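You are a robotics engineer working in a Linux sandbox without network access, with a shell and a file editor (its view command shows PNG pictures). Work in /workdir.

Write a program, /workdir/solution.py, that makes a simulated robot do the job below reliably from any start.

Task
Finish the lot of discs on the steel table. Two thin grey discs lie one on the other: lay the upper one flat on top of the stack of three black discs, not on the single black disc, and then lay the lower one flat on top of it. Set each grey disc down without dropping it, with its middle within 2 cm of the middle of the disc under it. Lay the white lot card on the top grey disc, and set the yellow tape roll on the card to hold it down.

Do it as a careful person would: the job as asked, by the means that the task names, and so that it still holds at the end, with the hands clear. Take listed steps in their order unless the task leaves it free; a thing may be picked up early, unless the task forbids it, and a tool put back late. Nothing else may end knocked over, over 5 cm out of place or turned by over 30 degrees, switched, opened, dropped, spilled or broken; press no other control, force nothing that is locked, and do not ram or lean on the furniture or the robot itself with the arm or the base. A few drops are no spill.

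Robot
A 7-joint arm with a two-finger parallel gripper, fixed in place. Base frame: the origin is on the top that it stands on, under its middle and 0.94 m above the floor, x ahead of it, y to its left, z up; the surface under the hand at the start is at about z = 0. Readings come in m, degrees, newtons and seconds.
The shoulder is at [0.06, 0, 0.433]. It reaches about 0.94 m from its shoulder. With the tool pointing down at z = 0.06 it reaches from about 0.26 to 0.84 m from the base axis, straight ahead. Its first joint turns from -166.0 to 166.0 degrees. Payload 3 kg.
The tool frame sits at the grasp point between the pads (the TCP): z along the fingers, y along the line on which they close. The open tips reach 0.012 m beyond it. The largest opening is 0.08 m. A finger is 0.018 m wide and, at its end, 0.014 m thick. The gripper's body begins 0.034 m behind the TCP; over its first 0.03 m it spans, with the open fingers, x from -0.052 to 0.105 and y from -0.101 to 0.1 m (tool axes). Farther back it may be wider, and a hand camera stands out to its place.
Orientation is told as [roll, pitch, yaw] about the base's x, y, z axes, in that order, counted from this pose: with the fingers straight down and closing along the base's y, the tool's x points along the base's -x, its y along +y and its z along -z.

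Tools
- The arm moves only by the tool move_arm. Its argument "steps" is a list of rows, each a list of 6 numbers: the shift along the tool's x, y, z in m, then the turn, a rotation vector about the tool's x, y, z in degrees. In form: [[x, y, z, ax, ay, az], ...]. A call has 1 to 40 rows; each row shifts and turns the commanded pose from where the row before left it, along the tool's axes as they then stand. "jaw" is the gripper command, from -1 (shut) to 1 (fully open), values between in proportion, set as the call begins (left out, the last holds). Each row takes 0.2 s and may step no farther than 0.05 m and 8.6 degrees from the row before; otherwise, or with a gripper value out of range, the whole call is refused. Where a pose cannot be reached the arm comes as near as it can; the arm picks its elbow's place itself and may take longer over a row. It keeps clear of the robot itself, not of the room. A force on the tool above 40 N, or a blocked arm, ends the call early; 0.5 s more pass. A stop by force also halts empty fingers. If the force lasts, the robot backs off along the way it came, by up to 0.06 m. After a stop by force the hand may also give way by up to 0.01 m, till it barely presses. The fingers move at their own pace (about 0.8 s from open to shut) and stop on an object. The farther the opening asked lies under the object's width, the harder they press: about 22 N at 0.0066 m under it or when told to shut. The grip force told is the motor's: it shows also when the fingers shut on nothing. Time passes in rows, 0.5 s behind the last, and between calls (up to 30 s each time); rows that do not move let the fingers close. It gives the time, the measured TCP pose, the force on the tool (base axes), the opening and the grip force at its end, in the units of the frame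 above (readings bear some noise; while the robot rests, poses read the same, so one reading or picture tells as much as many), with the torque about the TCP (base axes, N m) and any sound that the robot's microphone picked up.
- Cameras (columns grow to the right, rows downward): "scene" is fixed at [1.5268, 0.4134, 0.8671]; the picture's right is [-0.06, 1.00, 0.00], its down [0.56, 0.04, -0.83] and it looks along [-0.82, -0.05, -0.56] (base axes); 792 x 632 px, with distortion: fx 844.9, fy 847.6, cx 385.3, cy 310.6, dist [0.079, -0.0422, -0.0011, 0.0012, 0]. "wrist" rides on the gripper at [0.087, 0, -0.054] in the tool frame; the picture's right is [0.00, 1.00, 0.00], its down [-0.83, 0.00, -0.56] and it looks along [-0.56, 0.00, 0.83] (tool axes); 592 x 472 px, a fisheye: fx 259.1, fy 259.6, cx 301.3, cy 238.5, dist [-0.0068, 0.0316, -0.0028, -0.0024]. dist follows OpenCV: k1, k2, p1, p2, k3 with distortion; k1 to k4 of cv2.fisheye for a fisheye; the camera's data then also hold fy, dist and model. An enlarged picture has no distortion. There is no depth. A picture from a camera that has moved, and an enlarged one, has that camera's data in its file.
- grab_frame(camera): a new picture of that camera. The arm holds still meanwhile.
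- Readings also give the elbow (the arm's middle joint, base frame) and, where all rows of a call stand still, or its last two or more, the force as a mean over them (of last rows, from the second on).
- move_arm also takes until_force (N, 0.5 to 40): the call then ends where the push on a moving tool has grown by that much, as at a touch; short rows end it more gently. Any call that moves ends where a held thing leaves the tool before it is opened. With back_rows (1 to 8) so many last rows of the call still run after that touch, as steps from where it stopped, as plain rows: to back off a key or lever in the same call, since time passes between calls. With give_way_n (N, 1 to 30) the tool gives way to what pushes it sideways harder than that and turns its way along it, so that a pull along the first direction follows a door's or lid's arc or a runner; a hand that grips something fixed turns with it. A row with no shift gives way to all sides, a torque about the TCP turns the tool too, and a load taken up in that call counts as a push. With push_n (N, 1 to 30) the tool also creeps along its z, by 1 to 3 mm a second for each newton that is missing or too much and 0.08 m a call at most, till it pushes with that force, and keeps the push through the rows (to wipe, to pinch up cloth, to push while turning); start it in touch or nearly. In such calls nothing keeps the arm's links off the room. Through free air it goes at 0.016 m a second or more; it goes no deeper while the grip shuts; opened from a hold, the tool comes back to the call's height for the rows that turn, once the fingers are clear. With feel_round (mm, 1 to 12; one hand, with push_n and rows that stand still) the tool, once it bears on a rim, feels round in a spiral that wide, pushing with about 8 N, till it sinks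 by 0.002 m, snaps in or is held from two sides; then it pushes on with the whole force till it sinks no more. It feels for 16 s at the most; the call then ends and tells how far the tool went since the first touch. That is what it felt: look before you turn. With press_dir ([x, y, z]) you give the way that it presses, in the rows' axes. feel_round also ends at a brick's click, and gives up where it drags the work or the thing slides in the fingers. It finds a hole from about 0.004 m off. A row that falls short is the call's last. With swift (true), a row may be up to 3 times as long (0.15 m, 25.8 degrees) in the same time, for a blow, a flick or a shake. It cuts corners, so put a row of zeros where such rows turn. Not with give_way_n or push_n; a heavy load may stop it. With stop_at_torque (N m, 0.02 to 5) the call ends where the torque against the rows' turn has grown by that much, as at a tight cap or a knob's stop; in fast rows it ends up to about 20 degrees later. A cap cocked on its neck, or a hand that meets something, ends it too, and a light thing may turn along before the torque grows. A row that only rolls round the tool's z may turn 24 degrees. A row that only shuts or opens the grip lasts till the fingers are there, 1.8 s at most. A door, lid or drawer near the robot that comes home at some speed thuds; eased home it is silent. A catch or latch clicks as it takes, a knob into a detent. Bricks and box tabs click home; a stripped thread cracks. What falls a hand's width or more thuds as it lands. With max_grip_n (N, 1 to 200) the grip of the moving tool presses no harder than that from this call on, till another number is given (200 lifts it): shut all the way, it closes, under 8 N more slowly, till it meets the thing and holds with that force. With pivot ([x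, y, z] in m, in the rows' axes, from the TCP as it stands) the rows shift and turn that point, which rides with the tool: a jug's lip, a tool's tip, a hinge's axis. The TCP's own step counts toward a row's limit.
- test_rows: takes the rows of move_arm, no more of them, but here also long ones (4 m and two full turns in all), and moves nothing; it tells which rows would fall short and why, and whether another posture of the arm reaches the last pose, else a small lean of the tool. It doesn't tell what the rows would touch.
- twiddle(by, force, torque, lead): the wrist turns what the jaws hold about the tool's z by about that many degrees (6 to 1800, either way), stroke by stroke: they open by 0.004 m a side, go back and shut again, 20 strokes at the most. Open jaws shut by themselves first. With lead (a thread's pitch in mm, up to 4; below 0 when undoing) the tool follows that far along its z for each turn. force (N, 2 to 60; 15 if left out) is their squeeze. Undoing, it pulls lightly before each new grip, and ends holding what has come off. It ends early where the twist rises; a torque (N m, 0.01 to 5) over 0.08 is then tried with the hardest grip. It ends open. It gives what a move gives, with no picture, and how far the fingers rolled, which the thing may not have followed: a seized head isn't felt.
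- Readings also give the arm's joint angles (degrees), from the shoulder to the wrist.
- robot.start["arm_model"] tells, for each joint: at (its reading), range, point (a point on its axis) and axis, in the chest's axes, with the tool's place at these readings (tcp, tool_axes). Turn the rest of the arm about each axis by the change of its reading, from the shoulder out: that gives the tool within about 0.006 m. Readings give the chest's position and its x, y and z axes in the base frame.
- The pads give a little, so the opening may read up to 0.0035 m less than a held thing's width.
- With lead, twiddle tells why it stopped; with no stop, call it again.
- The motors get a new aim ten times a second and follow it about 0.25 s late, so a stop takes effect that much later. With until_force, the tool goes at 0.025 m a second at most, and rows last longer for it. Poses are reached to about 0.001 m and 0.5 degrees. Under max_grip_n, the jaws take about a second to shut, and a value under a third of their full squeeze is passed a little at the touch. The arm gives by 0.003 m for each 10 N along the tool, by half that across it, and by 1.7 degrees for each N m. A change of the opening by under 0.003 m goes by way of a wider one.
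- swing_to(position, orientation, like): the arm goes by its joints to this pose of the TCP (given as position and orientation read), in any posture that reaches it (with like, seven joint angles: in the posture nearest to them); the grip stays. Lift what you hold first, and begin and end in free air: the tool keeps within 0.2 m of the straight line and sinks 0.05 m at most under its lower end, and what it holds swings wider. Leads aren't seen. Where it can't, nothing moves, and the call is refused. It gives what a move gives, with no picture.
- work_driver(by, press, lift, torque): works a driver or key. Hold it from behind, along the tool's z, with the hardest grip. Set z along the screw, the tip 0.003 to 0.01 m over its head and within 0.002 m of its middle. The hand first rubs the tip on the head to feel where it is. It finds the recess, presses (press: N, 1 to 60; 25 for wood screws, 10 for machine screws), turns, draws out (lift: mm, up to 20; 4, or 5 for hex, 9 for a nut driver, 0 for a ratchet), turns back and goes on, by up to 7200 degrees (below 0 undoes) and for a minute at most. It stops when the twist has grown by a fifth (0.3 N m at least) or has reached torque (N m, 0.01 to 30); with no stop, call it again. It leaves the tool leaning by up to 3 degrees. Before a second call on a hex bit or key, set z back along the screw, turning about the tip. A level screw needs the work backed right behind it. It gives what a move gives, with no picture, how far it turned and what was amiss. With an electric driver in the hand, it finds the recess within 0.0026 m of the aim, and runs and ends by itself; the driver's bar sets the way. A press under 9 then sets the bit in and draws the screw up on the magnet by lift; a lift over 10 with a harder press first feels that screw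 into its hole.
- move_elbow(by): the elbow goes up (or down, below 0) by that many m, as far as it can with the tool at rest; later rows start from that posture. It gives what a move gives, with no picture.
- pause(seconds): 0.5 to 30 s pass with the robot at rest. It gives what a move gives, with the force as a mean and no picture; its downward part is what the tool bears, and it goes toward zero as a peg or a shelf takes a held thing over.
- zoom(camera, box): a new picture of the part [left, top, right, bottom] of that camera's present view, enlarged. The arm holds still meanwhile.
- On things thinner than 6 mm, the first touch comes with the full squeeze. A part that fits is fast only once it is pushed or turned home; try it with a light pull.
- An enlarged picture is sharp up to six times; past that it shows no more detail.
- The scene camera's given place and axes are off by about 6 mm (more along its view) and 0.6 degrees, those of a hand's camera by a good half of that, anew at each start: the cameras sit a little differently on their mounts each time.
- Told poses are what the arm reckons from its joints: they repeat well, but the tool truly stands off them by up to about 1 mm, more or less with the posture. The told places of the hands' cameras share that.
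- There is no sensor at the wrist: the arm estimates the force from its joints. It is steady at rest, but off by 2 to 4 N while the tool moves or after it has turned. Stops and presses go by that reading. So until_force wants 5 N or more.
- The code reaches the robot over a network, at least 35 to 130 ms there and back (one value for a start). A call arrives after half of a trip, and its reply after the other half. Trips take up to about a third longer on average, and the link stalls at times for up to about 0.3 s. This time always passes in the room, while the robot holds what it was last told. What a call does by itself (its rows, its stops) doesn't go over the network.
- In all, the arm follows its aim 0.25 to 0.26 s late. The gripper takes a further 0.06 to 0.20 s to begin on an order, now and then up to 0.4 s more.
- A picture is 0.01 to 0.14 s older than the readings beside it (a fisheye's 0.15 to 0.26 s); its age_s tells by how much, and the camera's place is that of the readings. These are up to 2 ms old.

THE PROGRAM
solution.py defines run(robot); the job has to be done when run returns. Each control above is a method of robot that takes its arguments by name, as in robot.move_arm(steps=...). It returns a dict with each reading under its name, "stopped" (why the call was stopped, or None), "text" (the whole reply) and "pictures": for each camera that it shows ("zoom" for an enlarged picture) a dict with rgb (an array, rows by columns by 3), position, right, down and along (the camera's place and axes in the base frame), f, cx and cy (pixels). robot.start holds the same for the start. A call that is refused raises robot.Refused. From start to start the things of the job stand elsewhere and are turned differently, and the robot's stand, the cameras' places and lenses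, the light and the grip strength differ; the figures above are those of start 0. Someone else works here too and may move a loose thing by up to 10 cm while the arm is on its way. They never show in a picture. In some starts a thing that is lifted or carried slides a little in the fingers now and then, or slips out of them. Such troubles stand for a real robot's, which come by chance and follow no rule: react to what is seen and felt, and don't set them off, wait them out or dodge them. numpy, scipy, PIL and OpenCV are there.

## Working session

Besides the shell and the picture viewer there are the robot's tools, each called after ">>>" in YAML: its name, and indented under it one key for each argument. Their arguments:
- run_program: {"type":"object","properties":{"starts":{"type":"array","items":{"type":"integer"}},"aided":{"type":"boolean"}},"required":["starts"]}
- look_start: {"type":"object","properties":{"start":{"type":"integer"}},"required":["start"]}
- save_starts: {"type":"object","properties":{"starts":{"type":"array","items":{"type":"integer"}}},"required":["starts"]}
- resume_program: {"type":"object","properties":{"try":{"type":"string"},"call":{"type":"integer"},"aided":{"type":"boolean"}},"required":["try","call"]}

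Start 0 reads:
t: 0.0
position: [0.2995, 0.4224, 0.3073]
orientation: [0.0, 0.0, 0.0]
contact_force: [0.0, 0.0, 0.0]
torque: [0.0, 0.0, 0.0]
opening: 0.08
grasp_force: 0.1
joint angles: [60.3, 0.1, 0.1, 138.8, 0.0, 41.2, 60.4]
elbow: [0.101, 0.072, 0.749]
chest position: [0.0002, -0.0, 0.4331]
chest axes: [[1.0, 0.0002, 0.0], [-0.0002, 1.0, 0.0], [0.0, 0.0, 1.0]]
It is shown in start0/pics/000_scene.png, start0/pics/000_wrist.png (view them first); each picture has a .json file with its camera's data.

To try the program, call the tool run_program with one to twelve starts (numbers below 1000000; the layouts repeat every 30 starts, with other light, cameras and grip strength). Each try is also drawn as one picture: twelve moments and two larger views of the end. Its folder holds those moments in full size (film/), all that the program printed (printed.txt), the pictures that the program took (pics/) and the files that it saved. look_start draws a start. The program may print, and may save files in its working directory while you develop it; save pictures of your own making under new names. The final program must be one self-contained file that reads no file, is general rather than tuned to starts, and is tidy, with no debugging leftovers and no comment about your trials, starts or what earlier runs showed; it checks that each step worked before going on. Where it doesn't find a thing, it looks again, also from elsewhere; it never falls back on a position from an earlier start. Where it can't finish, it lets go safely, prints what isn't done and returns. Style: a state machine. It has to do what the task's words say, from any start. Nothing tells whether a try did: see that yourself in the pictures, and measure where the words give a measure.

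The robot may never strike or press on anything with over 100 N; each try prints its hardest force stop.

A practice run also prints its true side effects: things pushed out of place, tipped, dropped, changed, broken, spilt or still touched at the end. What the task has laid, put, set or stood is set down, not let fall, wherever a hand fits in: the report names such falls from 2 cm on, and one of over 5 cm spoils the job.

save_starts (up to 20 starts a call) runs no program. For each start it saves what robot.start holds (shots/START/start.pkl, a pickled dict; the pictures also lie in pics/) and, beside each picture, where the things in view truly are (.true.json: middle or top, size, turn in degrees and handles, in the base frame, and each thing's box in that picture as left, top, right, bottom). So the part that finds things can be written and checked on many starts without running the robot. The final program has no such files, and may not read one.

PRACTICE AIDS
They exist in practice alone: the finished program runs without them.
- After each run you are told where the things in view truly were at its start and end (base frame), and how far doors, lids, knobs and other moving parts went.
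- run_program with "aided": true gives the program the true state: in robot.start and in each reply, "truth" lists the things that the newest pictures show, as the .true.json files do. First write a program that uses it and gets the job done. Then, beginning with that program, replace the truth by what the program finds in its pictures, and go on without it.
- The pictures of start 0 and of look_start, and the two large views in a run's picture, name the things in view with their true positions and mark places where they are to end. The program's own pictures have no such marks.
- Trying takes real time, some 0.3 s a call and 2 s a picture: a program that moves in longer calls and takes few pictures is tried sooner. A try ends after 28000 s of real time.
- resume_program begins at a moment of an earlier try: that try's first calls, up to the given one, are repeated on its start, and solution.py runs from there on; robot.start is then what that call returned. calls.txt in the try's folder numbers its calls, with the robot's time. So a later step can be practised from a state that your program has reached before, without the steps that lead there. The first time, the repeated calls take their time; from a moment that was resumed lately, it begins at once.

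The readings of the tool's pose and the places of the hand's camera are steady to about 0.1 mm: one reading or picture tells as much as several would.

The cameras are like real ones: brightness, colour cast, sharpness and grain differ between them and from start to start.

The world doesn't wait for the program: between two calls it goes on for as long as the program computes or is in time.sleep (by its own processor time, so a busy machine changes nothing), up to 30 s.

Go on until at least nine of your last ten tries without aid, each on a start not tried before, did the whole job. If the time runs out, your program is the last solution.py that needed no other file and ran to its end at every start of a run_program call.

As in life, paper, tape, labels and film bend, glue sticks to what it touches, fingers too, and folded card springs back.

```bash
cd /workdir; ls -laR . | head -50; cat start0/pics/*.json; nproc; free -g; python3 -V; pip list 2>/dev/null | head -50
```

```text
.:
total 16
drwxr-xr-x  4 agent agent 4096 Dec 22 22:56 .
drwxr-xr-x 22 root  root  4096 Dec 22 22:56 ..
drwxr-xr-x  2 agent agent 4096 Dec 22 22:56 pics
drwxr-xr-x  3 agent agent 4096 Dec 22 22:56 start0

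./pics:
total 8
drwxr-xr-x 2 agent agent 4096 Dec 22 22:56 .
drwxr-xr-x 4 agent agent 4096 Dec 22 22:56 ..

./start0:
total 12
drwxr-xr-x 3 agent agent 4096 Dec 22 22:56 .
drwxr-xr-x 4 agent agent 4096 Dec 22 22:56 ..
drwxr-xr-x 2 agent agent 4096 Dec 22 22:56 pics

./start0/pics:
total 1140
drwxr-xr-x 2 agent agent   4096 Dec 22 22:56 .
drwxr-xr-x 3 agent agent   4096 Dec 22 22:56 ..
-rw-r--r-- 1 agent agent    275 Jan  1  1970 000_scene.json
-rw-r--r-- 1 agent agent 753296 Jan  1  1970 000_scene.png
-rw-r--r-- 1 agent agent    273 Jan  1  1970 000_wrist.json
-rw-r--r-- 1 agent agent 395719 Jan  1  1970 000_wrist.png
{"position": [1.5268, 0.4134, 0.8671], "right": [-0.0634, 0.998, 0.0], "down": [0.5635, 0.0358, -0.8253], "along": [-0.8237, -0.0523, -0.5647], "f": 844.9, "cx": 385.3, "cy": 310.6, "fy": 847.6, "dist": [0.079, -0.0422, -0.0011, 0.0012, 0], "model": "radial", "age_s": 0.103}{"position": [0.2129, 0.4228, 0.361], "right": [0.0003, 1.0, -0.0008], "down": [0.8266, 0.0002, 0.5628], "along": [0.5628, -0.0009, -0.8266], "f": 259.1, "cx": 301.3, "cy": 238.5, "fy": 259.6, "dist": [-0.0068, 0.0316, -0.0028, -0.0024], "model": "fisheye", "age_s": 0.207}2
               total        used        free      shared  buff/cache   available
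Mem:               3           0           3           0           0           3
Swap:              0           0           0
Python 3.13.15
```

View /workdir/start0/pics/000_scene.png

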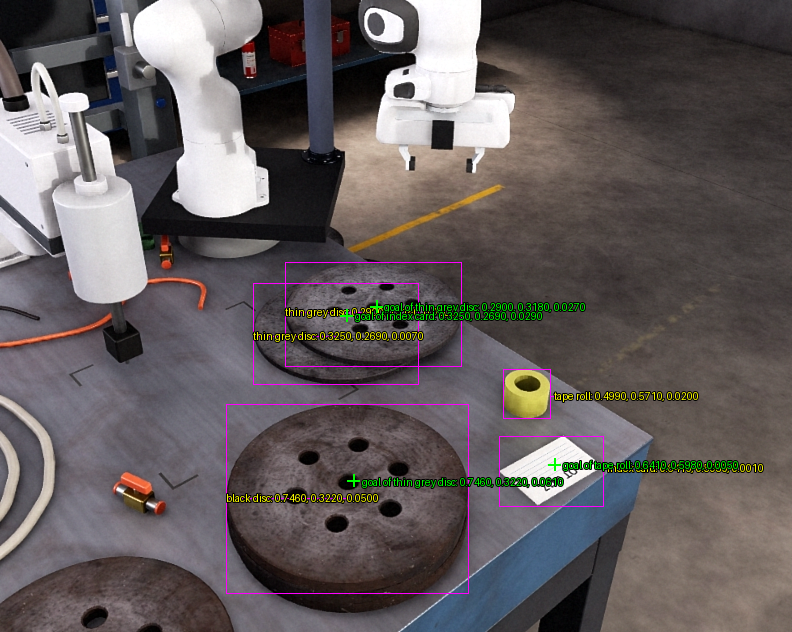

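View /workdir/start0/pics/000_wrist.png

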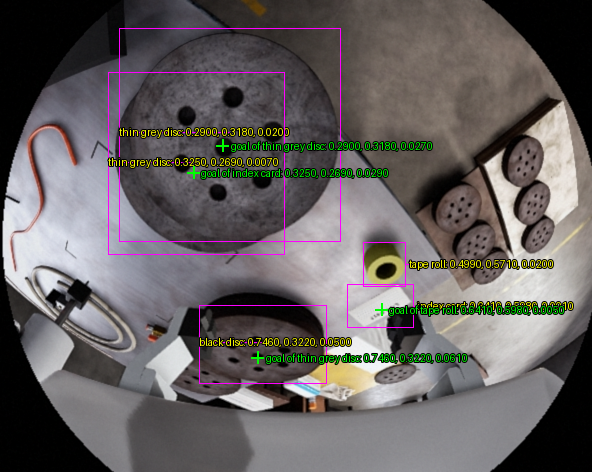

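>>> save_starts:
  starts: [0,1,2,3,4,5,6,7,8,9,10,11,12,13,14,15,16,17,18,19]

```text
shots/0: start.pkl, pics/000_scene.true.json, pics/000_wrist.true.json
shots/1: start.pkl, pics/000_scene.true.json, pics/000_wrist.true.json
shots/2: start.pkl, pics/000_scene.true.json, pics/000_wrist.true.json
shots/3: start.pkl, pics/000_scene.true.json, pics/000_wrist.true.json
shots/4: start.pkl, pics/000_scene.true.json, pics/000_wrist.true.json
shots/5: start.pkl, pics/000_scene.true.json, pics/000_wrist.true.json
shots/6: start.pkl, pics/000_scene.true.json, pics/000_wrist.true.json
shots/7: start.pkl, pics/000_scene.true.json, pics/000_wrist.true.json
shots/8: start.pkl, pics/000_scene.true.json, pics/000_wrist.true.json
shots/9: start.pkl, pics/000_scene.true.json, pics/000_wrist.true.json
shots/10: start.pkl, pics/000_scene.true.json, pics/000_wrist.true.json
shots/11: start.pkl, pics/000_scene.true.json, pics/000_wrist.true.json
shots/12: start.pkl, pics/000_scene.true.json, pics/000_wrist.true.json
shots/13: start.pkl, pics/000_scene.true.json, pics/000_wrist.true.json
shots/14: start.pkl, pics/000_scene.true.json, pics/000_wrist.true.json
shots/15: start.pkl, pics/000_scene.true.json, pics/000_wrist.true.json
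shots/16: start.pkl, pics/000_scene.true.json, pics/000_wrist.true.json
shots/17: start.pkl, pics/000_scene.true.json, pics/000_wrist.true.json
shots/18: start.pkl, pics/000_scene.true.json, pics/000_wrist.true.json
shots/19: start.pkl, pics/000_scene.true.json, pics/000_wrist.true.json
```

```bash
cd /workdir; ls -R shots/0; cat shots/0/pics/*.true.json; python3 -c "
import pickle
s=pickle.load(open('shots/0/start.pkl','rb'))
for k,v in s.items():
    if k!='pictures': print(k,v)
for k,v in s['pictures'].items(): print(k,{a:(b if a!='rgb' else b.shape) for a,b in v.items()})
"; python3 -c "
import numpy, scipy, cv2, PIL; print(numpy.__version__, scipy.__version__, cv2.__version__, PIL.__version__)
import matplotlib"
```

```text
shots/0:
pics
start.pkl

shots/0/pics:
000_scene.json
000_scene.png
000_scene.true.json
000_wrist.json
000_wrist.png
000_wrist.true.json
{"time_s": 0.0, "things": [{"name": "thin grey disc", "centre": [0.29, 0.318, 0.02], "size": [0.31, 0.309, 0.013], "yaw": -135.0, "tilt": 0, "foot_top_z": [0.013, 0.026], "box": [285, 262, 461, 366]}, {"name": "black disc", "centre": [0.746, 0.322, 0.05], "size": [0.31, 0.309, 0.02], "yaw": -125.0, "tilt": 0, "foot_top_z": [0.04, 0.06], "box": [226, 404, 468, 593]}, {"name": "thin grey disc", "centre": [0.325, 0.269, 0.007], "size": [0.31, 0.309, 0.013], "yaw": -135.0, "tilt": 0, "foot_top_z": [0.0, 0.013], "box": [253, 283, 418, 384]}, {"name": "index card", "centre": [0.641, 0.598, 0.001], "size": [0.127, 0.076, 0.002], "yaw": -50.0, "tilt": 0, "foot_top_z": [0.0, 0.002], "box": [499, 436, 603, 506]}, {"name": "tape roll", "centre": [0.499, 0.571, 0.02], "size": [0.068, 0.066, 0.04], "yaw": 146.0, "tilt": 0, "foot_top_z": [0.0, 0.04], "box": [503, 369, 550, 418]}]}{"time_s": 0.0, "things": [{"name": "thin grey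 disc", "centre": [0.29, 0.318, 0.02], "size": [0.31, 0.309, 0.013], "yaw": -135.0, "tilt": 0, "foot_top_z": [0.013, 0.026], "box": [119, 28, 340, 241]}, {"name": "black disc", "centre": [0.746, 0.322, 0.05], "size": [0.31, 0.309, 0.02], "yaw": -125.0, "tilt": 0, "foot_top_z": [0.04, 0.06], "box": [199, 305, 326, 383]}, {"name": "thin grey disc", "centre": [0.325, 0.269, 0.007], "size": [0.31, 0.309, 0.013], "yaw": -135.0, "tilt": 0, "foot_top_z": [0.0, 0.013], "box": [108, 72, 284, 254]}, {"name": "index card", "centre": [0.641, 0.598, 0.001], "size": [0.127, 0.076, 0.002], "yaw": -50.0, "tilt": 0, "foot_top_z": [0.0, 0.002], "box": [347, 284, 413, 327]}, {"name": "tape roll", "centre": [0.499, 0.571, 0.02], "size": [0.068, 0.066, 0.04], "yaw": 146.0, "tilt": 0, "foot_top_z": [0.0, 0.04], "box": [363, 242, 405, 286]}]}stopped None
text t: 0.0
position: [0.2995, 0.4224, 0.3073]
orientation: [0.0, 0.0, 0.0]
contact_force: [0.0, 0.0, 0.0]
torque: [0.0, 0.0, 0.0]
opening: 0.08
grasp_force: 0.1
joint angles: [60.3, 0.1, 0.1, 138.8, 0.0, 41.2, 60.4]
elbow: [0.101, 0.072, 0.749]
chest position: [0.0002, -0.0, 0.4331]
chest axes: [[1.0, 0.0002, 0.0], [-0.0002, 1.0, 0.0], [0.0, 0.0, 1.0]]
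t 0.0
position [0.2995, 0.4224, 0.3073]
orientation [0.0, 0.0, 0.0]
contact_force [0.0, 0.0, 0.0]
torque [0.0, 0.0, 0.0]
opening 0.08
grasp_force 0.1
joint angles [60.3, 0.1, 0.1, 138.8, 0.0, 41.2, 60.4]
elbow [0.101, 0.072, 0.749]
chest position [0.0002, -0.0, 0.4331]
chest axes [[1.0, 0.0002, 0.0], [-0.0002, 1.0, 0.0], [0.0, 0.0, 1.0]]
arm_model {'at': [60.33, 0.07, 0.11, 138.77, -0.01, 41.19, 60.43], 'range': [[-164.0, 164.0], [-99.0, 99.0], [-164.0, 164.0], [6.0, 174.0], [-164.0, 164.0], [-33.0, 179.0], [-209.0, 119.0]], 'point': [[0.06, 0.0, 0.0], [0.06, 0.0, 0.0], [0.0602, 0.0003, 0.316], [0.1009, 0.0721, 0.3159], [0.2562, 0.346, 0.0812], [0.2562, 0.346, 0.0812], [0.2996, 0.4225, -0.0259]], 'axis': [[0.0, 0.0, 1.0], [-0.8689, 0.495, 0.0], [0.0006, 0.001, 1.0], [-0.8698, 0.4933, 0.0], [0.3247, 0.5726, -0.7528], [-0.8699, 0.4932, -0.0001], [-0.0001, -0.0004, -1.0]], 'slides': [False, False, False, False, False, False, False], 'tcp': [0.2996, 0.4224, -0.1259], 'tool_axes': [[-1.0, -0.0003, 0.0001], [-0.0003, 1.0, -0.0004], [-0.0001, -0.0004, -1.0]]}
scene {'position': array([1.5268, 0.4134, 0.8671]), 'right': array([-0.0634,  0.998 ,  0.    ]), 'down': array([ 0.5635,  0.0358, -0.8253]), 'along': array([-0.8237, -0.0523, -0.5647]), 'f': 844.9, 'cx': 385.3, 'cy': 310.6, 'fy': 847.6, 'dist': array([ 0.079 , -0.0422, -0.0011,  0.0012,  0.    ]), 'model': 'radial', 'age_s': 0.103, 'rgb': (632, 792, 3)}
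wrist {'position': array([0.2129, 0.4228, 0.361 ]), 'right': array([ 3.e-04,  1.e+00, -8.e-04]), 'down': array([8.266e-01, 2.000e-04, 5.628e-01]), 'along': array([ 0.5628, -0.0009, -0.8266]), 'f': 259.1, 'cx': 301.3, 'cy': 238.5, 'fy': 259.6, 'dist': array([-0.0068,  0.0316, -0.0028, -0.0024]), 'model': 'fisheye', 'age_s': 0.207, 'rgb': (472, 592, 3)}
2.3.5 1.16.1 4.12.0 12.3.0Traceback (most recent call last):
  File "<string>", line 3, in <module>
    import matplotlib
ModuleNotFoundError: No module named 'matplotlib'
```

>>> save_starts:
  starts: [20,21,22,23,24,25,26,27,28,29]

```text
shots/20: start.pkl, pics/000_scene.true.json, pics/000_wrist.true.json
shots/21: start.pkl, pics/000_scene.true.json, pics/000_wrist.true.json
shots/22: start.pkl, pics/000_scene.true.json, pics/000_wrist.true.json
shots/23: start.pkl, pics/000_scene.true.json, pics/000_wrist.true.json
shots/24: start.pkl, pics/000_scene.true.json, pics/000_wrist.true.json
shots/25: start.pkl, pics/000_scene.true.json, pics/000_wrist.true.json
shots/26: start.pkl, pics/000_scene.true.json, pics/000_wrist.true.json
shots/27: start.pkl, pics/000_scene.true.json, pics/000_wrist.true.json
shots/28: start.pkl, pics/000_scene.true.json, pics/000_wrist.true.json
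shots/29: start.pkl, pics/000_scene.true.json, pics/000_wrist.true.json
```

```bash
cd /workdir; cat > summ.py <<'E'
import pickle,json,sys
import numpy as np
for i in range(30):
    try: s=pickle.load(open(f'shots/{i}/start.pkl','rb'))
    except Exception as e: continue
    t=json.load(open(f'shots/{i}/pics/000_scene.true.json'))['things']
    print(i,'tcp',s['position'],s['orientation'],'chest',s['chest position'],'sh',s['arm_model']['point'][0],'cam',s['pictures']['scene']['position'],s['pictures']['scene']['rgb'].shape, s['pictures']['wrist']['rgb'].shape)
    for x in t: print('    ',x['name'],x['centre'],x['size'],x['yaw'],x['tilt'],x['foot_top_z'])
E
python3 summ.py
```

```text
0 tcp [0.2995, 0.4224, 0.3073] [0.0, 0.0, 0.0] chest [0.0002, -0.0, 0.4331] sh [0.06, 0.0, 0.0] cam [1.5268 0.4134 0.8671] (632, 792, 3) (472, 592, 3)
     thin grey disc [0.29, 0.318, 0.02] [0.31, 0.309, 0.013] -135.0 0 [0.013, 0.026]
     black disc [0.746, 0.322, 0.05] [0.31, 0.309, 0.02] -125.0 0 [0.04, 0.06]
     thin grey disc [0.325, 0.269, 0.007] [0.31, 0.309, 0.013] -135.0 0 [0.0, 0.013]
     index card [0.641, 0.598, 0.001] [0.127, 0.076, 0.002] -50.0 0 [0.0, 0.002]
     tape roll [0.499, 0.571, 0.02] [0.068, 0.066, 0.04] 146.0 0 [0.0, 0.04]
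1 tcp [0.4939, -0.2638, 0.2509] [0.0, 0.0, 0.0] chest [0.0, -0.0, 0.4332] sh [0.06, 0.0, 0.0] cam [0.7872 0.5962 0.7296] (632, 792, 3) (472, 592, 3)
     thin grey disc [0.48, 0.02, 0.02] [0.31, 0.309, 0.013] -180.0 0 [0.013, 0.026]
     black disc [0.805, -0.3, 0.05] [0.31, 0.309, 0.02] -170.0 0 [0.04, 0.06]
     thin grey disc [0.47, -0.04, 0.007] [0.31, 0.309, 0.013] 180.0 0 [0.0, 0.013]
     index card [0.919, 0.061, 0.001] [0.127, 0.076, 0.002] -72.0 0 [0.0, 0.002]
     tape roll [0.815, -0.044, 0.02] [0.068, 0.066, 0.04] 178.0 0 [0.0, 0.04]Traceback (most recent call last):
  File "/workdir/summ.py", line 8, in <module>
    for x in t: print('    ',x['name'],x['centre'],x['size'],x['yaw'],x['tilt'],x['foot_top_z'])
                                                   ~^^^^^^^^
KeyError: 'size'
```

```bash
cd /workdir; cat shots/1/pics/000_scene.true.json; echo; cat > summ.py <<'E'
import pickle,json,sys
import numpy as np
for i in range(30):
    try: s=pickle.load(open(f'shots/{i}/start.pkl','rb'))
    except Exception as e: continue
    t=json.load(open(f'shots/{i}/pics/000_scene.true.json'))['things']
    t2=json.load(open(f'shots/{i}/pics/000_wrist.true.json'))['things']
    print(i,'tcp',s['position'],'chest',s['chest position'],'sh',s['arm_model']['point'][0],'cam',s['pictures']['scene']['position'])
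    seen=set()
    for x in t+t2:
        k=(x['name'],str(x.get('centre')))
        if k in seen: continue
        seen.add(k)
        if 'size' in x: print('    ',x['name'],x['centre'],x['size'][:2] if x['name']!='thin grey disc' else '',x['yaw'],x['foot_top_z'])
        else: print('    ',x)
E
python3 summ.py
```

```text
{"time_s": 0.0, "things": [{"name": "thin grey disc", "centre": [0.48, 0.02, 0.02], "size": [0.31, 0.309, 0.013], "yaw": -180.0, "tilt": 0, "foot_top_z": [0.013, 0.026], "box": [360, 294, 592, 472]}, {"name": "black disc", "centre": [0.805, -0.3, 0.05], "size": [0.31, 0.309, 0.02], "yaw": -170.0, "tilt": 0, "foot_top_z": [0.04, 0.06], "box": [93, 199, 302, 335]}, {"name": "thin grey disc", "centre": [0.47, -0.04, 0.007], "size": [0.31, 0.309, 0.013], "yaw": 180.0, "tilt": 0, "foot_top_z": [0.0, 0.013], "box": [355, 275, 568, 418]}, {"name": "index card", "centre": [0.919, 0.061, 0.001], "size": [0.127, 0.076, 0.002], "yaw": -72.0, "tilt": 0, "foot_top_z": [0.0, 0.002], "box": [96, 440, 200, 550]}, {"name": "tape roll", "centre": [0.815, -0.044, 0.02], "size": [0.068, 0.066, 0.04], "yaw": 178.0, "tilt": 0, "foot_top_z": [0.0, 0.04], "box": [191, 367, 249, 426]}, {"name": "marker quill", "centre": [0.395, -0.4, 0.223], "moves": "slides", "axis": [0.0, 0.0, -1.0], "now": -0.0, "shut_open": [0.0, 0.055], "box": [413, 128, 444, 179]}, {"name": "marker head", "centre": [0.268, -0.4, 0.304], "moves": "turns", "axis": [0.0, 0.0, 1.0], "pivot": [0.175, -0.4, 0.26], "now": 0.0, "shut_open": [-100.0, 100.0], "box": [428, -18, 623, 117]}, {"name": "air valve", "centre": [0.61, -0.5, 0.023], "size": [0.076, 0.024, 0.046], "yaw": -160.0, "tilt": 0, "foot_top_z": [0.0, 0.046], "box": [278, 172, 318, 204]}, {"name": "black disc", "centre": [0.804, -0.302, 0.03], "size":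 [0.31, 0.309, 0.02], "yaw": -170.0, "tilt": 0, "foot_top_z": [0.02, 0.04], "box": [105, 233, 304, 344]}, {"name": "black disc", "centre": [0.805, -0.297, 0.01], "size": [0.31, 0.309, 0.02], "yaw": -172.0, "tilt": 0, "foot_top_z": [0.0, 0.02], "box": [102, 270, 304, 356]}]}
0 tcp [0.2995, 0.4224, 0.3073] chest [0.0002, -0.0, 0.4331] sh [0.06, 0.0, 0.0] cam [1.5268 0.4134 0.8671]
     thin grey disc [0.29, 0.318, 0.02]  -135.0 [0.013, 0.026]
     black disc [0.746, 0.322, 0.05] [0.31, 0.309] -125.0 [0.04, 0.06]
     thin grey disc [0.325, 0.269, 0.007]  -135.0 [0.0, 0.013]
     index card [0.641, 0.598, 0.001] [0.127, 0.076] -50.0 [0.0, 0.002]
     tape roll [0.499, 0.571, 0.02] [0.068, 0.066] 146.0 [0.0, 0.04]
1 tcp [0.4939, -0.2638, 0.2509] chest [0.0, -0.0, 0.4332] sh [0.06, 0.0, 0.0] cam [0.7872 0.5962 0.7296]
     thin grey disc [0.48, 0.02, 0.02]  -180.0 [0.013, 0.026]
     black disc [0.805, -0.3, 0.05] [0.31, 0.309] -170.0 [0.04, 0.06]
     thin grey disc [0.47, -0.04, 0.007]  180.0 [0.0, 0.013]
     index card [0.919, 0.061, 0.001] [0.127, 0.076] -72.0 [0.0, 0.002]
     tape roll [0.815, -0.044, 0.02] [0.068, 0.066] 178.0 [0.0, 0.04]
     {'name': 'marker quill', 'centre': [0.395, -0.4, 0.223], 'moves': 'slides', 'axis': [0.0, 0.0, -1.0], 'now': -0.0, 'shut_open': [0.0, 0.055], 'box': [413, 128, 444, 179]}
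     {'name': 'marker head', 'centre': [0.268, -0.4, 0.304], 'moves': 'turns', 'axis': [0.0, 0.0, 1.0], 'pivot': [0.175, -0.4, 0.26], 'now': 0.0, 'shut_open': [-100.0, 100.0], 'box': [428, -18, 623, 117]}
     air valve [0.61, -0.5, 0.023] [0.076, 0.024] -160.0 [0.0, 0.046]
     black disc [0.804, -0.302, 0.03] [0.31, 0.309] -170.0 [0.02, 0.04]
     black disc [0.805, -0.297, 0.01] [0.31, 0.309] -172.0 [0.0, 0.02]
2 tcp [0.2266, 0.4661, 0.2725] chest [0.0001, 0.0001, 0.4328] sh [0.06, 0.0, 0.0] cam [0.8815 0.678  0.8135]
     thin grey disc [0.254, 0.283, 0.02]  -135.0 [0.013, 0.026]
     black disc [0.711, 0.287, 0.05] [0.31, 0.309] -125.0 [0.04, 0.06]
     thin grey disc [0.29, 0.233, 0.007]  -135.0 [0.0, 0.013]
     index card [0.528, 0.516, 0.001] [0.127, 0.076] -100.0 [0.0, 0.002]
     tape roll [0.366, 0.502, 0.02] [0.068, 0.066] -36.0 [0.0, 0.04]
3 tcp [0.0727, 0.4599, 0.3205] chest [0.0001, -0.0001, 0.433] sh [0.06, 0.0, 0.0] cam [1.094  0.0732 0.7458]
     thin grey disc [0.29, 0.318, 0.02]  -135.0 [0.013, 0.026]
     black disc [0.746, 0.322, 0.05] [0.31, 0.309] -125.0 [0.04, 0.06]
     thin grey disc [0.325, 0.269, 0.007]  -135.0 [0.0, 0.013]
     index card [0.447, 0.525, 0.001] [0.127, 0.076] -160.0 [0.0, 0.002]
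     tape roll [0.516, 0.375, 0.02] [0.068, 0.066] -135.0 [0.0, 0.04]
4 tcp [0.3003, 0.4266, 0.2802] chest [-0.0001, -0.0, 0.433] sh [0.06, 0.0, 0.0] cam [1.0282 0.0849 0.8486]
     thin grey disc [0.29, 0.318, 0.02]  -135.0 [0.013, 0.026]
     black disc [0.746, 0.322, 0.05] [0.31, 0.309] -125.0 [0.04, 0.06]
     thin grey disc [0.325, 0.269, 0.007]  -135.0 [0.0, 0.013]
     index card [0.527, 0.558, 0.001] [0.127, 0.076] 40.0 [0.0, 0.002]
     tape roll [0.491, 0.426, 0.02] [0.068, 0.066] -84.0 [0.0, 0.04]
5 tcp [0.337, 0.3495, 0.301] chest [-0.0001, -0.0001, 0.433] sh [0.06, 0.0, 0.0] cam [1.153  0.2535 0.7892]
     thin grey disc [0.29, 0.318, 0.02]  -135.0 [0.013, 0.026]
     black disc [0.746, 0.322, 0.05] [0.31, 0.309] -125.0 [0.04, 0.06]
     thin grey disc [0.325, 0.269, 0.007]  -135.0 [0.0, 0.013]
     index card [0.467, 0.611, 0.001] [0.127, 0.076] 32.0 [0.0, 0.002]
     tape roll [0.554, 0.456, 0.02] [0.068, 0.066] 137.0 [0.0, 0.04]
     {'name': 'marker quill', 'centre': [0.527, -0.039, 0.223], 'moves': 'slides', 'axis': [0.0, 0.0, -1.0], 'now': -0.0, 'shut_open': [0.0, 0.055], 'box': [5, 342, 67, 408]}
6 tcp [0.4841, 0.282, 0.2688] chest [0.0, 0.0001, 0.4331] sh [0.06, 0.0, 0.0] cam [ 0.9784 -0.1649  0.7857]
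     thin grey disc [0.254, 0.283, 0.02]  -135.0 [0.013, 0.026]
     black disc [0.711, 0.287, 0.05] [0.31, 0.309] -125.0 [0.04, 0.06]
     thin grey disc [0.29, 0.233, 0.007]  -135.0 [0.0, 0.013]
     index card [0.465, 0.567, 0.001] [0.127, 0.076] -109.0 [0.0, 0.002]
     tape roll [0.487, 0.408, 0.02] [0.068, 0.066] -40.0 [0.0, 0.04]
     black disc [0.711, 0.284, 0.03] [0.31, 0.309] -125.0 [0.02, 0.04]
     black disc [0.708, 0.288, 0.01] [0.31, 0.309] -127.0 [0.0, 0.02]
     {'name': 'marker quill', 'centre': [0.491, -0.074, 0.223], 'moves': 'slides', 'axis': [0.0, 0.0, -1.0], 'now': -0.0, 'shut_open': [0.0, 0.055], 'box': [17, 143, 190, 482]}
     air valve [0.714, 0.007, 0.023] [0.076, 0.024] -115.0 [0.0, 0.046]
7 tcp [0.4254, 0.2515, 0.3471] chest [-0.0001, 0.0001, 0.433] sh [0.06, 0.0, 0.0] cam [0.7939 0.7847 0.8422]
     thin grey disc [0.29, 0.318, 0.02]  -135.0 [0.013, 0.026]
     black disc [0.746, 0.322, 0.05] [0.31, 0.309] -125.0 [0.04, 0.06]
     thin grey disc [0.325, 0.269, 0.007]  -135.0 [0.0, 0.013]
     index card [0.544, 0.579, 0.001] [0.127, 0.076] -2.0 [0.0, 0.002]
     tape roll [0.503, 0.424, 0.02] [0.068, 0.066] -139.0 [0.0, 0.04]
     {'name': 'marker quill', 'centre': [0.527, -0.039, 0.223], 'moves': 'slides', 'axis': [0.0, 0.0, -1.0], 'now': -0.0, 'shut_open': [0.0, 0.055], 'box': [236, -14, 295, 192]}
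     {'name': 'marker head', 'centre': [0.437, -0.129, 0.304], 'moves': 'turns', 'axis': [0.0, 0.0, 1.0], 'pivot': [0.371, -0.194, 0.26], 'now': 0.0, 'shut_open': [-100.0, 100.0], 'box': [218, -14, 348, 146]}
8 tcp [0.5532, 0.0864, 0.2813] chest [-0.0001, -0.0001, 0.433] sh [0.06, 0.0, 0.0] cam [0.8265 0.6802 0.8542]
     thin grey disc [0.254, 0.283, 0.02]  -135.0 [0.013, 0.026]
     black disc [0.711, 0.287, 0.05] [0.31, 0.309] -125.0 [0.04, 0.06]
     thin grey disc [0.29, 0.233, 0.007]  -135.0 [0.0, 0.013]
     index card [0.528, 0.507, 0.001] [0.127, 0.076] -47.0 [0.0, 0.002]
     tape roll [0.475, 0.376, 0.02] [0.068, 0.066] -133.0 [0.0, 0.04]
     {'name': 'marker quill', 'centre': [0.491, -0.074, 0.223], 'moves': 'slides', 'axis': [0.0, 0.0, -1.0], 'now': -0.0, 'shut_open': [0.0, 0.055], 'box': [242, 172, 271, 214]}
     {'name': 'marker head', 'centre': [0.402, -0.164, 0.304], 'moves': 'turns', 'axis': [0.0, 0.0, 1.0], 'pivot': [0.336, -0.23, 0.26], 'now': 0.0, 'shut_open': [-100.0, 100.0], 'box': [190, 53, 295, 143]}
     air valve [0.714, 0.007, 0.023] [0.076, 0.024] -115.0 [0.0, 0.046]
     black disc [0.711, 0.284, 0.03] [0.31, 0.309] -125.0 [0.02, 0.04]
     black disc [0.708, 0.288, 0.01] [0.31, 0.309] -127.0 [0.0, 0.02]
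9 tcp [0.1184, 0.3668, 0.341] chest [-0.0, -0.0001, 0.4329] sh [0.06, 0.0, 0.0] cam [0.9573 0.6157 0.8062]
     thin grey disc [0.254, 0.283, 0.02]  -135.0 [0.013, 0.026]
     black disc [0.711, 0.287, 0.05] [0.31, 0.309] -125.0 [0.04, 0.06]
     thin grey disc [0.29, 0.233, 0.007]  -135.0 [0.0, 0.013]
     index card [0.403, 0.477, 0.001] [0.127, 0.076] -26.0 [0.0, 0.002]
     tape roll [0.481, 0.34, 0.02] [0.068, 0.066] -135.0 [0.0, 0.04]
10 tcp [0.4645, 0.3042, 0.3167] chest [-0.0001, 0.0, 0.4329] sh [0.06, 0.0, 0.0] cam [0.153  1.0896 1.053 ]
     thin grey disc [0.325, 0.354, 0.02]  -135.0 [0.013, 0.026]
     black disc [0.781, 0.357, 0.05] [0.31, 0.309] -125.0 [0.04, 0.06]
     thin grey disc [0.361, 0.304, 0.007]  -135.0 [0.0, 0.013]
     index card [0.515, 0.61, 0.001] [0.127, 0.076] 82.0 [0.0, 0.002]
     tape roll [0.566, 0.497, 0.02] [0.068, 0.066] -136.0 [0.0, 0.04]
     {'name': 'marker quill', 'centre': [0.562, -0.003, 0.223], 'moves': 'slides', 'axis': [0.0, 0.0, -1.0], 'now': -0.0, 'shut_open': [0.0, 0.055], 'box': [412, 130, 434, 160]}
     {'name': 'marker head', 'centre': [0.472, -0.093, 0.304], 'moves': 'turns', 'axis': [0.0, 0.0, 1.0], 'pivot': [0.407, -0.159, 0.26], 'now': 0.0, 'shut_open': [-100.0, 100.0], 'box': [445, -15, 594, 102]}
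     black disc [0.782, 0.355, 0.03] [0.31, 0.309] -125.0 [0.02, 0.04]
     black disc [0.779, 0.359, 0.01] [0.31, 0.309] -127.0 [0.0, 0.02]
11 tcp [0.6702, 0.05, 0.2541] chest [0.0001, -0.0, 0.4329] sh [0.06, 0.0, 0.0] cam [0.9928 0.6591 0.872 ]
     thin grey disc [0.29, 0.318, 0.02]  -135.0 [0.013, 0.026]
     black disc [0.746, 0.322, 0.05] [0.31, 0.309] -125.0 [0.04, 0.06]
     thin grey disc [0.325, 0.269, 0.007]  -135.0 [0.0, 0.013]
     index card [0.597, 0.623, 0.001] [0.127, 0.076] 9.0 [0.0, 0.002]
     tape roll [0.576, 0.165, 0.02] [0.068, 0.066] 129.0 [0.0, 0.04]
     {'name': 'marker quill', 'centre': [0.527, -0.039, 0.223], 'moves': 'slides', 'axis': [0.0, 0.0, -1.0], 'now': -0.0, 'shut_open': [0.0, 0.055], 'box': [155, -4, 243, 237]}
     air valve [0.75, 0.043, 0.023] [0.076, 0.024] -115.0 [0.0, 0.046]
     {'name': 'marker head', 'centre': [0.437, -0.129, 0.304], 'moves': 'turns', 'axis': [0.0, 0.0, 1.0], 'pivot': [0.371, -0.194, 0.26], 'now': 0.0, 'shut_open': [-100.0, 100.0], 'box': [152, -15, 248, 194]}
     {'name': 'marker pilot tube', 'centre': [0.461, -0.104, 0.45], 'corners': [[0.439, -0.126, 0.443], [0.483, -0.082, 0.443], [0.483, -0.082, 0.443], [0.439, -0.126, 0.443]], 'top_z': 0.49, 'box': [170, -15, 190, 10]}
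     black disc [0.746, 0.319, 0.03] [0.31, 0.309] -125.0 [0.02, 0.04]
     black disc [0.744, 0.324, 0.01] [0.31, 0.309] -127.0 [0.0, 0.02]
     {'name': 'air hose', 'centre': [0.741, -0.273, 0.007], 'corners': [[0.894, -0.326, 0.007], [0.834, -0.094, 0.007], [0.569, -0.219, 0.007], [0.603, -0.465, 0.007]], 'top_z': 0.007, 'box': [-21, 181, 164, 364]}
     black disc [1.004, 0.071, 0.01] [0.31, 0.309] -105.0 [0.0, 0.02]
     solenoid valve [0.67, -0.306, 0.025] [0.085, 0.032] -125.0 [0.0, 0.05]
12 tcp [0.426, 0.3571, 0.2666] chest [-0.0, 0.0001, 0.4329] sh [0.06, 0.0, 0.0] cam [0.3237 0.9539 0.804 ]
     thin grey disc [0.325, 0.354, 0.02]  -135.0 [0.013, 0.026]
     black disc [0.781, 0.357, 0.05] [0.31, 0.309] -125.0 [0.04, 0.06]
     thin grey disc [0.361, 0.304, 0.007]  -135.0 [0.0, 0.013]
     index card [0.6, 0.66, 0.001] [0.127, 0.076] 117.0 [0.0, 0.002]
     tape roll [0.53, 0.564, 0.02] [0.068, 0.066] 48.0 [0.0, 0.04]
     {'name': 'marker quill', 'centre': [0.562, -0.003, 0.223], 'moves': 'slides', 'axis': [0.0, 0.0, -1.0], 'now': -0.0, 'shut_open': [0.0, 0.055], 'box': [363, 77, 381, 130]}
     black disc [0.782, 0.355, 0.03] [0.31, 0.309] -125.0 [0.02, 0.04]
     black disc [0.779, 0.359, 0.01] [0.31, 0.309] -127.0 [0.0, 0.02]
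13 tcp [0.4631, 0.1453, 0.3218] chest [0.0002, -0.0001, 0.4331] sh [0.06, 0.0, 0.0] cam [1.0675 0.5093 0.8836]
     thin grey disc [0.29, 0.318, 0.02]  -135.0 [0.013, 0.026]
     black disc [0.746, 0.322, 0.05] [0.31, 0.309] -125.0 [0.04, 0.06]
     thin grey disc [0.325, 0.269, 0.007]  -135.0 [0.0, 0.013]
     index card [0.575, 0.648, 0.001] [0.127, 0.076] 148.0 [0.0, 0.002]
     tape roll [0.54, 0.163, 0.02] [0.068, 0.066] -60.0 [0.0, 0.04]
     {'name': 'marker quill', 'centre': [0.527, -0.039, 0.223], 'moves': 'slides', 'axis': [0.0, 0.0, -1.0], 'now': -0.0, 'shut_open': [0.0, 0.055], 'box': [30, 72, 163, 327]}
     {'name': 'marker head', 'centre': [0.437, -0.129, 0.304], 'moves': 'turns', 'axis': [0.0, 0.0, 1.0], 'pivot': [0.371, -0.194, 0.26], 'now': 0.0, 'shut_open': [-100.0, 100.0], 'box': [-15, 26, 160, 284]}
     {'name': 'marker pilot tube', 'centre': [0.461, -0.104, 0.45], 'corners': [[0.439, -0.126, 0.443], [0.483, -0.082, 0.443], [0.483, -0.082, 0.443], [0.439, -0.126, 0.443]], 'top_z': 0.49, 'box': [18, 24, 48, 75]}
     air valve [0.75, 0.043, 0.023] [0.076, 0.024] -115.0 [0.0, 0.046]
     black disc [0.746, 0.319, 0.03] [0.31, 0.309] -125.0 [0.02, 0.04]
14 tcp [0.3461, 0.4295, 0.2788] chest [-0.0001, -0.0, 0.433] sh [0.06, 0.0, 0.0] cam [1.1862 0.1105 0.6574]
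     thin grey disc [0.255, 0.283, 0.02]  -135.0 [0.013, 0.026]
     black disc [0.711, 0.286, 0.05] [0.31, 0.309] -125.0 [0.04, 0.06]
     thin grey disc [0.29, 0.233, 0.007]  -135.0 [0.0, 0.013]
     index card [0.484, 0.398, 0.001] [0.127, 0.076] -135.0 [0.0, 0.002]
     tape roll [0.564, 0.572, 0.02] [0.068, 0.066] 110.0 [0.0, 0.04]
15 tcp [0.4793, 0.0763, 0.3076] chest [-0.0, -0.0001, 0.4329] sh [0.06, 0.0, 0.0] cam [0.3199 0.9073 0.8276]
     thin grey disc [0.254, 0.283, 0.02]  -135.0 [0.013, 0.026]
     black disc [0.711, 0.287, 0.05] [0.31, 0.309] -125.0 [0.04, 0.06]
     thin grey disc [0.29, 0.233, 0.007]  -135.0 [0.0, 0.013]
     index card [0.49, 0.61, 0.001] [0.127, 0.076] 112.0 [0.0, 0.002]
     tape roll [0.476, 0.38, 0.02] [0.068, 0.066] -37.0 [0.0, 0.04]
     {'name': 'marker quill', 'centre': [0.491, -0.074, 0.223], 'moves': 'slides', 'axis': [0.0, 0.0, -1.0], 'now': -0.0, 'shut_open': [0.0, 0.055], 'box': [343, 66, 375, 120]}
     {'name': 'marker head', 'centre': [0.402, -0.164, 0.304], 'moves': 'turns', 'axis': [0.0, 0.0, 1.0], 'pivot': [0.336, -0.23, 0.26], 'now': 0.0, 'shut_open': [-100.0, 100.0], 'box': [348, -17, 501, 66]}
     air valve [0.714, 0.007, 0.023] [0.076, 0.024] -115.0 [0.0, 0.046]
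     black disc [0.711, 0.284, 0.03] [0.31, 0.309] -125.0 [0.02, 0.04]
     black disc [0.708, 0.288, 0.01] [0.31, 0.309] -127.0 [0.0, 0.02]
16 tcp [0.6606, 0.1214, 0.2828] chest [-0.0001, -0.0, 0.433] sh [0.06, 0.0, 0.0] cam [0.389  1.0322 0.7326]
     thin grey disc [0.29, 0.318, 0.02]  -135.0 [0.013, 0.026]
     black disc [0.746, 0.322, 0.05] [0.31, 0.309] -125.0 [0.04, 0.06]
     thin grey disc [0.325, 0.269, 0.007]  -135.0 [0.0, 0.013]
     index card [0.575, 0.64, 0.001] [0.127, 0.076] -158.0 [0.0, 0.002]
     tape roll [0.558, 0.472, 0.02] [0.068, 0.066] 14.0 [0.0, 0.04]
     {'name': 'marker quill', 'centre': [0.527, -0.039, 0.223], 'moves': 'slides', 'axis': [0.0, 0.0, -1.0], 'now': -0.0, 'shut_open': [0.0, 0.055], 'box': [338, 81, 370, 142]}
     air valve [0.75, 0.042, 0.023] [0.076, 0.024] -115.0 [0.0, 0.046]
     black disc [0.746, 0.319, 0.03] [0.31, 0.309] -125.0 [0.02, 0.04]
     {'name': 'marker head', 'centre': [0.437, -0.129, 0.304], 'moves': 'turns', 'axis': [0.0, 0.0, 1.0], 'pivot': [0.371, -0.194, 0.26], 'now': 0.0, 'shut_open': [-100.0, 100.0], 'box': [317, -17, 494, 82]}
     black disc [0.744, 0.324, 0.01] [0.31, 0.309] -127.0 [0.0, 0.02]
     black disc [1.004, 0.071, 0.01] [0.31, 0.309] -105.0 [0.0, 0.02]
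17 tcp [0.3888, 0.2556, 0.2616] chest [-0.0, -0.0, 0.433] sh [0.06, 0.0, 0.0] cam [0.3543 0.8373 0.8151]
     thin grey disc [0.255, 0.283, 0.02]  -135.0 [0.013, 0.026]
     black disc [0.711, 0.286, 0.05] [0.31, 0.309] -125.0 [0.04, 0.06]
     thin grey disc [0.29, 0.233, 0.007]  -135.0 [0.0, 0.013]
     index card [0.479, 0.438, 0.001] [0.127, 0.076] -162.0 [0.0, 0.002]
     tape roll [0.402, 0.56, 0.02] [0.068, 0.066] 130.0 [0.0, 0.04]
     {'name': 'marker quill', 'centre': [0.491, -0.074, 0.223], 'moves': 'slides', 'axis': [0.0, 0.0, -1.0], 'now': -0.0, 'shut_open': [0.0, 0.055], 'box': [336, 65, 370, 125]}
     black disc [0.711, 0.284, 0.03] [0.31, 0.309] -125.0 [0.02, 0.04]
     black disc [0.708, 0.288, 0.01] [0.31, 0.309] -127.0 [0.0, 0.02]
     {'name': 'marker head', 'centre': [0.402, -0.164, 0.304], 'moves': 'turns', 'axis': [0.0, 0.0, 1.0], 'pivot': [0.336, -0.23, 0.26], 'now': 0.0, 'shut_open': [-100.0, 100.0], 'box': [314, -15, 371, 65]}
18 tcp [0.0906, 0.4221, 0.2829] chest [0.0, -0.0001, 0.433] sh [0.06, 0.0, 0.0] cam [0.6077 0.8689 0.8865]
     thin grey disc [0.325, 0.354, 0.02]  -135.0 [0.013, 0.026]
     black disc [0.781, 0.357, 0.05] [0.31, 0.309] -125.0 [0.04, 0.06]
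     thin grey disc [0.361, 0.304, 0.007]  -135.0 [0.0, 0.013]
     index card [0.6, 0.588, 0.001] [0.127, 0.076] 133.0 [0.0, 0.002]
     tape roll [0.56, 0.2, 0.02] [0.068, 0.066] -154.0 [0.0, 0.04]
19 tcp [0.4424, -0.199, 0.3013] chest [0.0, 0.0001, 0.4332] sh [0.06, 0.0, 0.0] cam [1.2755 0.0255 0.7991]
     thin grey disc [0.48, 0.02, 0.02]  180.0 [0.013, 0.026]
     black disc [0.805, -0.3, 0.05] [0.31, 0.309] -170.0 [0.04, 0.06]
     thin grey disc [0.47, -0.04, 0.007]  180.0 [0.0, 0.013]
     index card [0.908, 0.054, 0.001] [0.127, 0.076] -170.0 [0.0, 0.002]
     tape roll [0.695, 0.036, 0.02] [0.068, 0.066] 180.0 [0.0, 0.04]
     {'name': 'marker quill', 'centre': [0.395, -0.4, 0.223], 'moves': 'slides', 'axis': [0.0, 0.0, -1.0], 'now': -0.0, 'shut_open': [0.0, 0.055], 'box': [245, -14, 298, 199]}
     {'name': 'marker head', 'centre': [0.268, -0.4, 0.304], 'moves': 'turns', 'axis': [0.0, 0.0, 1.0], 'pivot': [0.175, -0.4, 0.26], 'now': 0.0, 'shut_open': [-100.0, 100.0], 'box': [230, -14, 344, 151]}
     {'name': 'marker pilot tube', 'centre': [0.302, -0.4, 0.45], 'corners': [[0.271, -0.4, 0.443], [0.334, -0.4, 0.443], [0.334, -0.4, 0.443], [0.271, -0.4, 0.443]], 'top_z': 0.49, 'box': [265, -14, 274, -2]}
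     air valve [0.61, -0.5, 0.023] [0.076, 0.024] -160.0 [0.0, 0.046]
20 tcp [0.2963, 0.3397, 0.2428] chest [0.0001, 0.0, 0.4329] sh [0.06, 0.0, 0.0] cam [ 0.8511 -0.1874  0.8325]
     thin grey disc [0.29, 0.318, 0.02]  -135.0 [0.013, 0.026]
     black disc [0.746, 0.322, 0.05] [0.31, 0.309] -125.0 [0.04, 0.06]
     thin grey disc [0.325, 0.269, 0.007]  -135.0 [0.0, 0.013]
     index card [0.567, 0.556, 0.001] [0.127, 0.076] 94.0 [0.0, 0.002]
     tape roll [0.516, 0.375, 0.02] [0.068, 0.066] -135.0 [0.0, 0.04]
     {'name': 'marker quill', 'centre': [0.527, -0.039, 0.223], 'moves': 'slides', 'axis': [0.0, 0.0, -1.0], 'now': -0.0, 'shut_open': [0.0, 0.055], 'box': [117, 215, 261, 509]}
21 tcp [0.4967, 0.258, 0.3128] chest [-0.0001, 0.0, 0.4331] sh [0.06, 0.0, 0.0] cam [0.6696 0.9229 0.7455]
     thin grey disc [0.29, 0.318, 0.02]  -135.0 [0.013, 0.026]
     black disc [0.746, 0.322, 0.05] [0.31, 0.309] -125.0 [0.04, 0.06]
     thin grey disc [0.325, 0.269, 0.007]  -135.0 [0.0, 0.013]
     index card [0.442, 0.496, 0.001] [0.127, 0.076] 41.0 [0.0, 0.002]
     tape roll [0.498, 0.615, 0.02] [0.068, 0.066] 82.0 [0.0, 0.04]
     {'name': 'marker quill', 'centre': [0.527, -0.039, 0.223], 'moves': 'slides', 'axis': [0.0, 0.0, -1.0], 'now': -0.0, 'shut_open': [0.0, 0.055], 'box': [312, 108, 346, 167]}
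     black disc [0.746, 0.319, 0.03] [0.31, 0.309] -125.0 [0.02, 0.04]
     {'name': 'marker head', 'centre': [0.437, -0.129, 0.304], 'moves': 'turns', 'axis': [0.0, 0.0, 1.0], 'pivot': [0.371, -0.194, 0.26], 'now': 0.0, 'shut_open': [-100.0, 100.0], 'box': [280, -16, 437, 108]}
     black disc [0.744, 0.324, 0.01] [0.31, 0.309] -127.0 [0.0, 0.02]
     air valve [0.75, 0.043, 0.023] [0.076, 0.024] -115.0 [0.0, 0.046]
22 tcp [0.0769, 0.4995, 0.2978] chest [-0.0, -0.0001, 0.4329] sh [0.06, 0.0, 0.0] cam [ 0.5106 -0.1726  0.8965]
     thin grey disc [0.29, 0.318, 0.02]  -135.0 [0.013, 0.026]
     black disc [0.746, 0.322, 0.05] [0.31, 0.309] -125.0 [0.04, 0.06]
     thin grey disc [0.325, 0.269, 0.007]  -135.0 [0.0, 0.013]
     index card [0.566, 0.546, 0.001] [0.127, 0.076] 98.0 [0.0, 0.002]
     tape roll [0.426, 0.525, 0.02] [0.068, 0.066] -126.0 [0.0, 0.04]
23 tcp [0.1949, 0.3825, 0.3397] chest [-0.0, 0.0001, 0.4331] sh [0.06, 0.0, 0.0] cam [0.692  0.7714 0.9252]
     thin grey disc [0.254, 0.283, 0.02]  -135.0 [0.013, 0.026]
     black disc [0.711, 0.287, 0.05] [0.31, 0.309] -125.0 [0.04, 0.06]
     thin grey disc [0.29, 0.233, 0.007]  -135.0 [0.0, 0.013]
     index card [0.551, 0.624, 0.001] [0.127, 0.076] -137.0 [0.0, 0.002]
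     tape roll [0.481, 0.34, 0.02] [0.068, 0.066] -135.0 [0.0, 0.04]
24 tcp [0.0371, 0.5001, 0.3104] chest [-0.0, 0.0, 0.433] sh [0.06, 0.0, 0.0] cam [1.1158 0.4074 0.7533]
     thin grey disc [0.255, 0.283, 0.02]  -135.0 [0.013, 0.026]
     black disc [0.711, 0.286, 0.05] [0.31, 0.309] -125.0 [0.04, 0.06]
     thin grey disc [0.29, 0.233, 0.007]  -135.0 [0.0, 0.013]
     index card [0.549, 0.625, 0.001] [0.127, 0.076] 61.0 [0.0, 0.002]
     tape roll [0.431, 0.51, 0.02] [0.068, 0.066] 105.0 [0.0, 0.04]
25 tcp [0.4364, 0.0925, 0.3364] chest [-0.0001, 0.0001, 0.433] sh [0.06, 0.0, 0.0] cam [0.7285 0.9539 0.7307]
     thin grey disc [0.29, 0.318, 0.02]  -135.0 [0.013, 0.026]
     black disc [0.746, 0.322, 0.05] [0.31, 0.309] -125.0 [0.04, 0.06]
     thin grey disc [0.325, 0.269, 0.007]  -135.0 [0.0, 0.013]
     index card [0.55, 0.597, 0.001] [0.127, 0.076] -81.0 [0.0, 0.002]
     tape roll [0.524, 0.445, 0.02] [0.068, 0.066] 46.0 [0.0, 0.04]
     {'name': 'marker quill', 'centre': [0.527, -0.039, 0.223], 'moves': 'slides', 'axis': [0.0, 0.0, -1.0], 'now': -0.0, 'shut_open': [0.0, 0.055], 'box': [293, -14, 332, 182]}
     {'name': 'marker head', 'centre': [0.437, -0.129, 0.304], 'moves': 'turns', 'axis': [0.0, 0.0, 1.0], 'pivot': [0.371, -0.194, 0.26], 'now': 0.0, 'shut_open': [-100.0, 100.0], 'box': [271, -14, 387, 127]}
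     air valve [0.75, 0.043, 0.023] [0.076, 0.024] -115.0 [0.0, 0.046]
26 tcp [0.0577, 0.4468, 0.3025] chest [0.0002, -0.0001, 0.433] sh [0.06, 0.0, 0.0] cam [ 0.5002 -0.1949  0.906 ]
     thin grey disc [0.325, 0.354, 0.02]  -135.0 [0.013, 0.026]
     black disc [0.781, 0.357, 0.05] [0.31, 0.309] -125.0 [0.04, 0.06]
     thin grey disc [0.361, 0.304, 0.007]  -135.0 [0.0, 0.013]
     index card [0.633, 0.617, 0.001] [0.127, 0.076] -25.0 [0.0, 0.002]
     tape roll [0.543, 0.519, 0.02] [0.068, 0.066] -46.0 [0.0, 0.04]
27 tcp [0.4696, 0.121, 0.338] chest [-0.0001, -0.0, 0.433] sh [0.06, 0.0, 0.0] cam [0.9599 0.792  0.7193]
     thin grey disc [0.29, 0.318, 0.02]  -135.0 [0.013, 0.026]
     black disc [0.746, 0.322, 0.05] [0.31, 0.309] -125.0 [0.04, 0.06]
     thin grey disc [0.325, 0.269, 0.007]  -135.0 [0.0, 0.013]
     index card [0.579, 0.535, 0.001] [0.127, 0.076] 167.0 [0.0, 0.002]
     tape roll [0.413, 0.516, 0.02] [0.068, 0.066] -167.0 [0.0, 0.04]
     {'name': 'marker quill', 'centre': [0.527, -0.039, 0.223], 'moves': 'slides', 'axis': [0.0, 0.0, -1.0], 'now': -0.0, 'shut_open': [0.0, 0.055], 'box': [192, -14, 254, 219]}
     {'name': 'marker pilot tube', 'centre': [0.461, -0.104, 0.45], 'corners': [[0.439, -0.126, 0.443], [0.483, -0.082, 0.443], [0.483, -0.082, 0.443], [0.439, -0.126, 0.443]], 'top_z': 0.49, 'box': [210, -14, 217, -11]}
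     {'name': 'marker head', 'centre': [0.437, -0.129, 0.304], 'moves': 'turns', 'axis': [0.0, 0.0, 1.0], 'pivot': [0.371, -0.194, 0.26], 'now': 0.0, 'shut_open': [-100.0, 100.0], 'box': [174, -15, 282, 162]}
     air valve [0.75, 0.042, 0.023] [0.076, 0.024] -115.0 [0.0, 0.046]
28 tcp [0.6667, 0.0838, 0.2882] chest [0.0001, 0.0, 0.4332] sh [0.06, 0.0, 0.0] cam [1.0995 0.6295 0.7114]
     thin grey disc [0.29, 0.318, 0.02]  -135.0 [0.013, 0.026]
     black disc [0.746, 0.322, 0.05] [0.31, 0.309] -125.0 [0.04, 0.06]
     thin grey disc [0.325, 0.269, 0.007]  -135.0 [0.0, 0.013]
     index card [0.449, 0.562, 0.001] [0.127, 0.076] -143.0 [0.0, 0.002]
     tape roll [0.649, 0.554, 0.02] [0.068, 0.066] 130.0 [0.0, 0.04]
     {'name': 'marker quill', 'centre': [0.527, -0.039, 0.223], 'moves': 'slides', 'axis': [0.0, 0.0, -1.0], 'now': -0.0, 'shut_open': [0.0, 0.055], 'box': [180, 195, 212, 257]}
     air valve [0.75, 0.042, 0.023] [0.076, 0.024] -115.0 [0.0, 0.046]
     {'name': 'marker head', 'centre': [0.437, -0.129, 0.304], 'moves': 'turns', 'axis': [0.0, 0.0, 1.0], 'pivot': [0.371, -0.194, 0.26], 'now': 0.0, 'shut_open': [-100.0, 100.0], 'box': [142, 28, 211, 196]}
     black disc [0.746, 0.319, 0.03] [0.31, 0.309] -125.0 [0.02, 0.04]
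     black disc [0.744, 0.324, 0.01] [0.31, 0.309] -127.0 [0.0, 0.02]
     black disc [1.004, 0.071, 0.01] [0.31, 0.309] -105.0 [0.0, 0.02]
29 tcp [0.2572, 0.3672, 0.2452] chest [0.0, -0.0, 0.4331] sh [0.06, 0.0, 0.0] cam [1.2343 0.1594 0.6416]
     thin grey disc [0.29, 0.318, 0.02]  -135.0 [0.013, 0.026]
     black disc [0.746, 0.322, 0.05] [0.31, 0.309] -125.0 [0.04, 0.06]
     thin grey disc [0.325, 0.269, 0.007]  -135.0 [0.0, 0.013]
     index card [0.502, 0.586, 0.001] [0.127, 0.076] -24.0 [0.0, 0.002]
     tape roll [0.461, 0.458, 0.02] [0.068, 0.066] 142.0 [0.0, 0.04]
```

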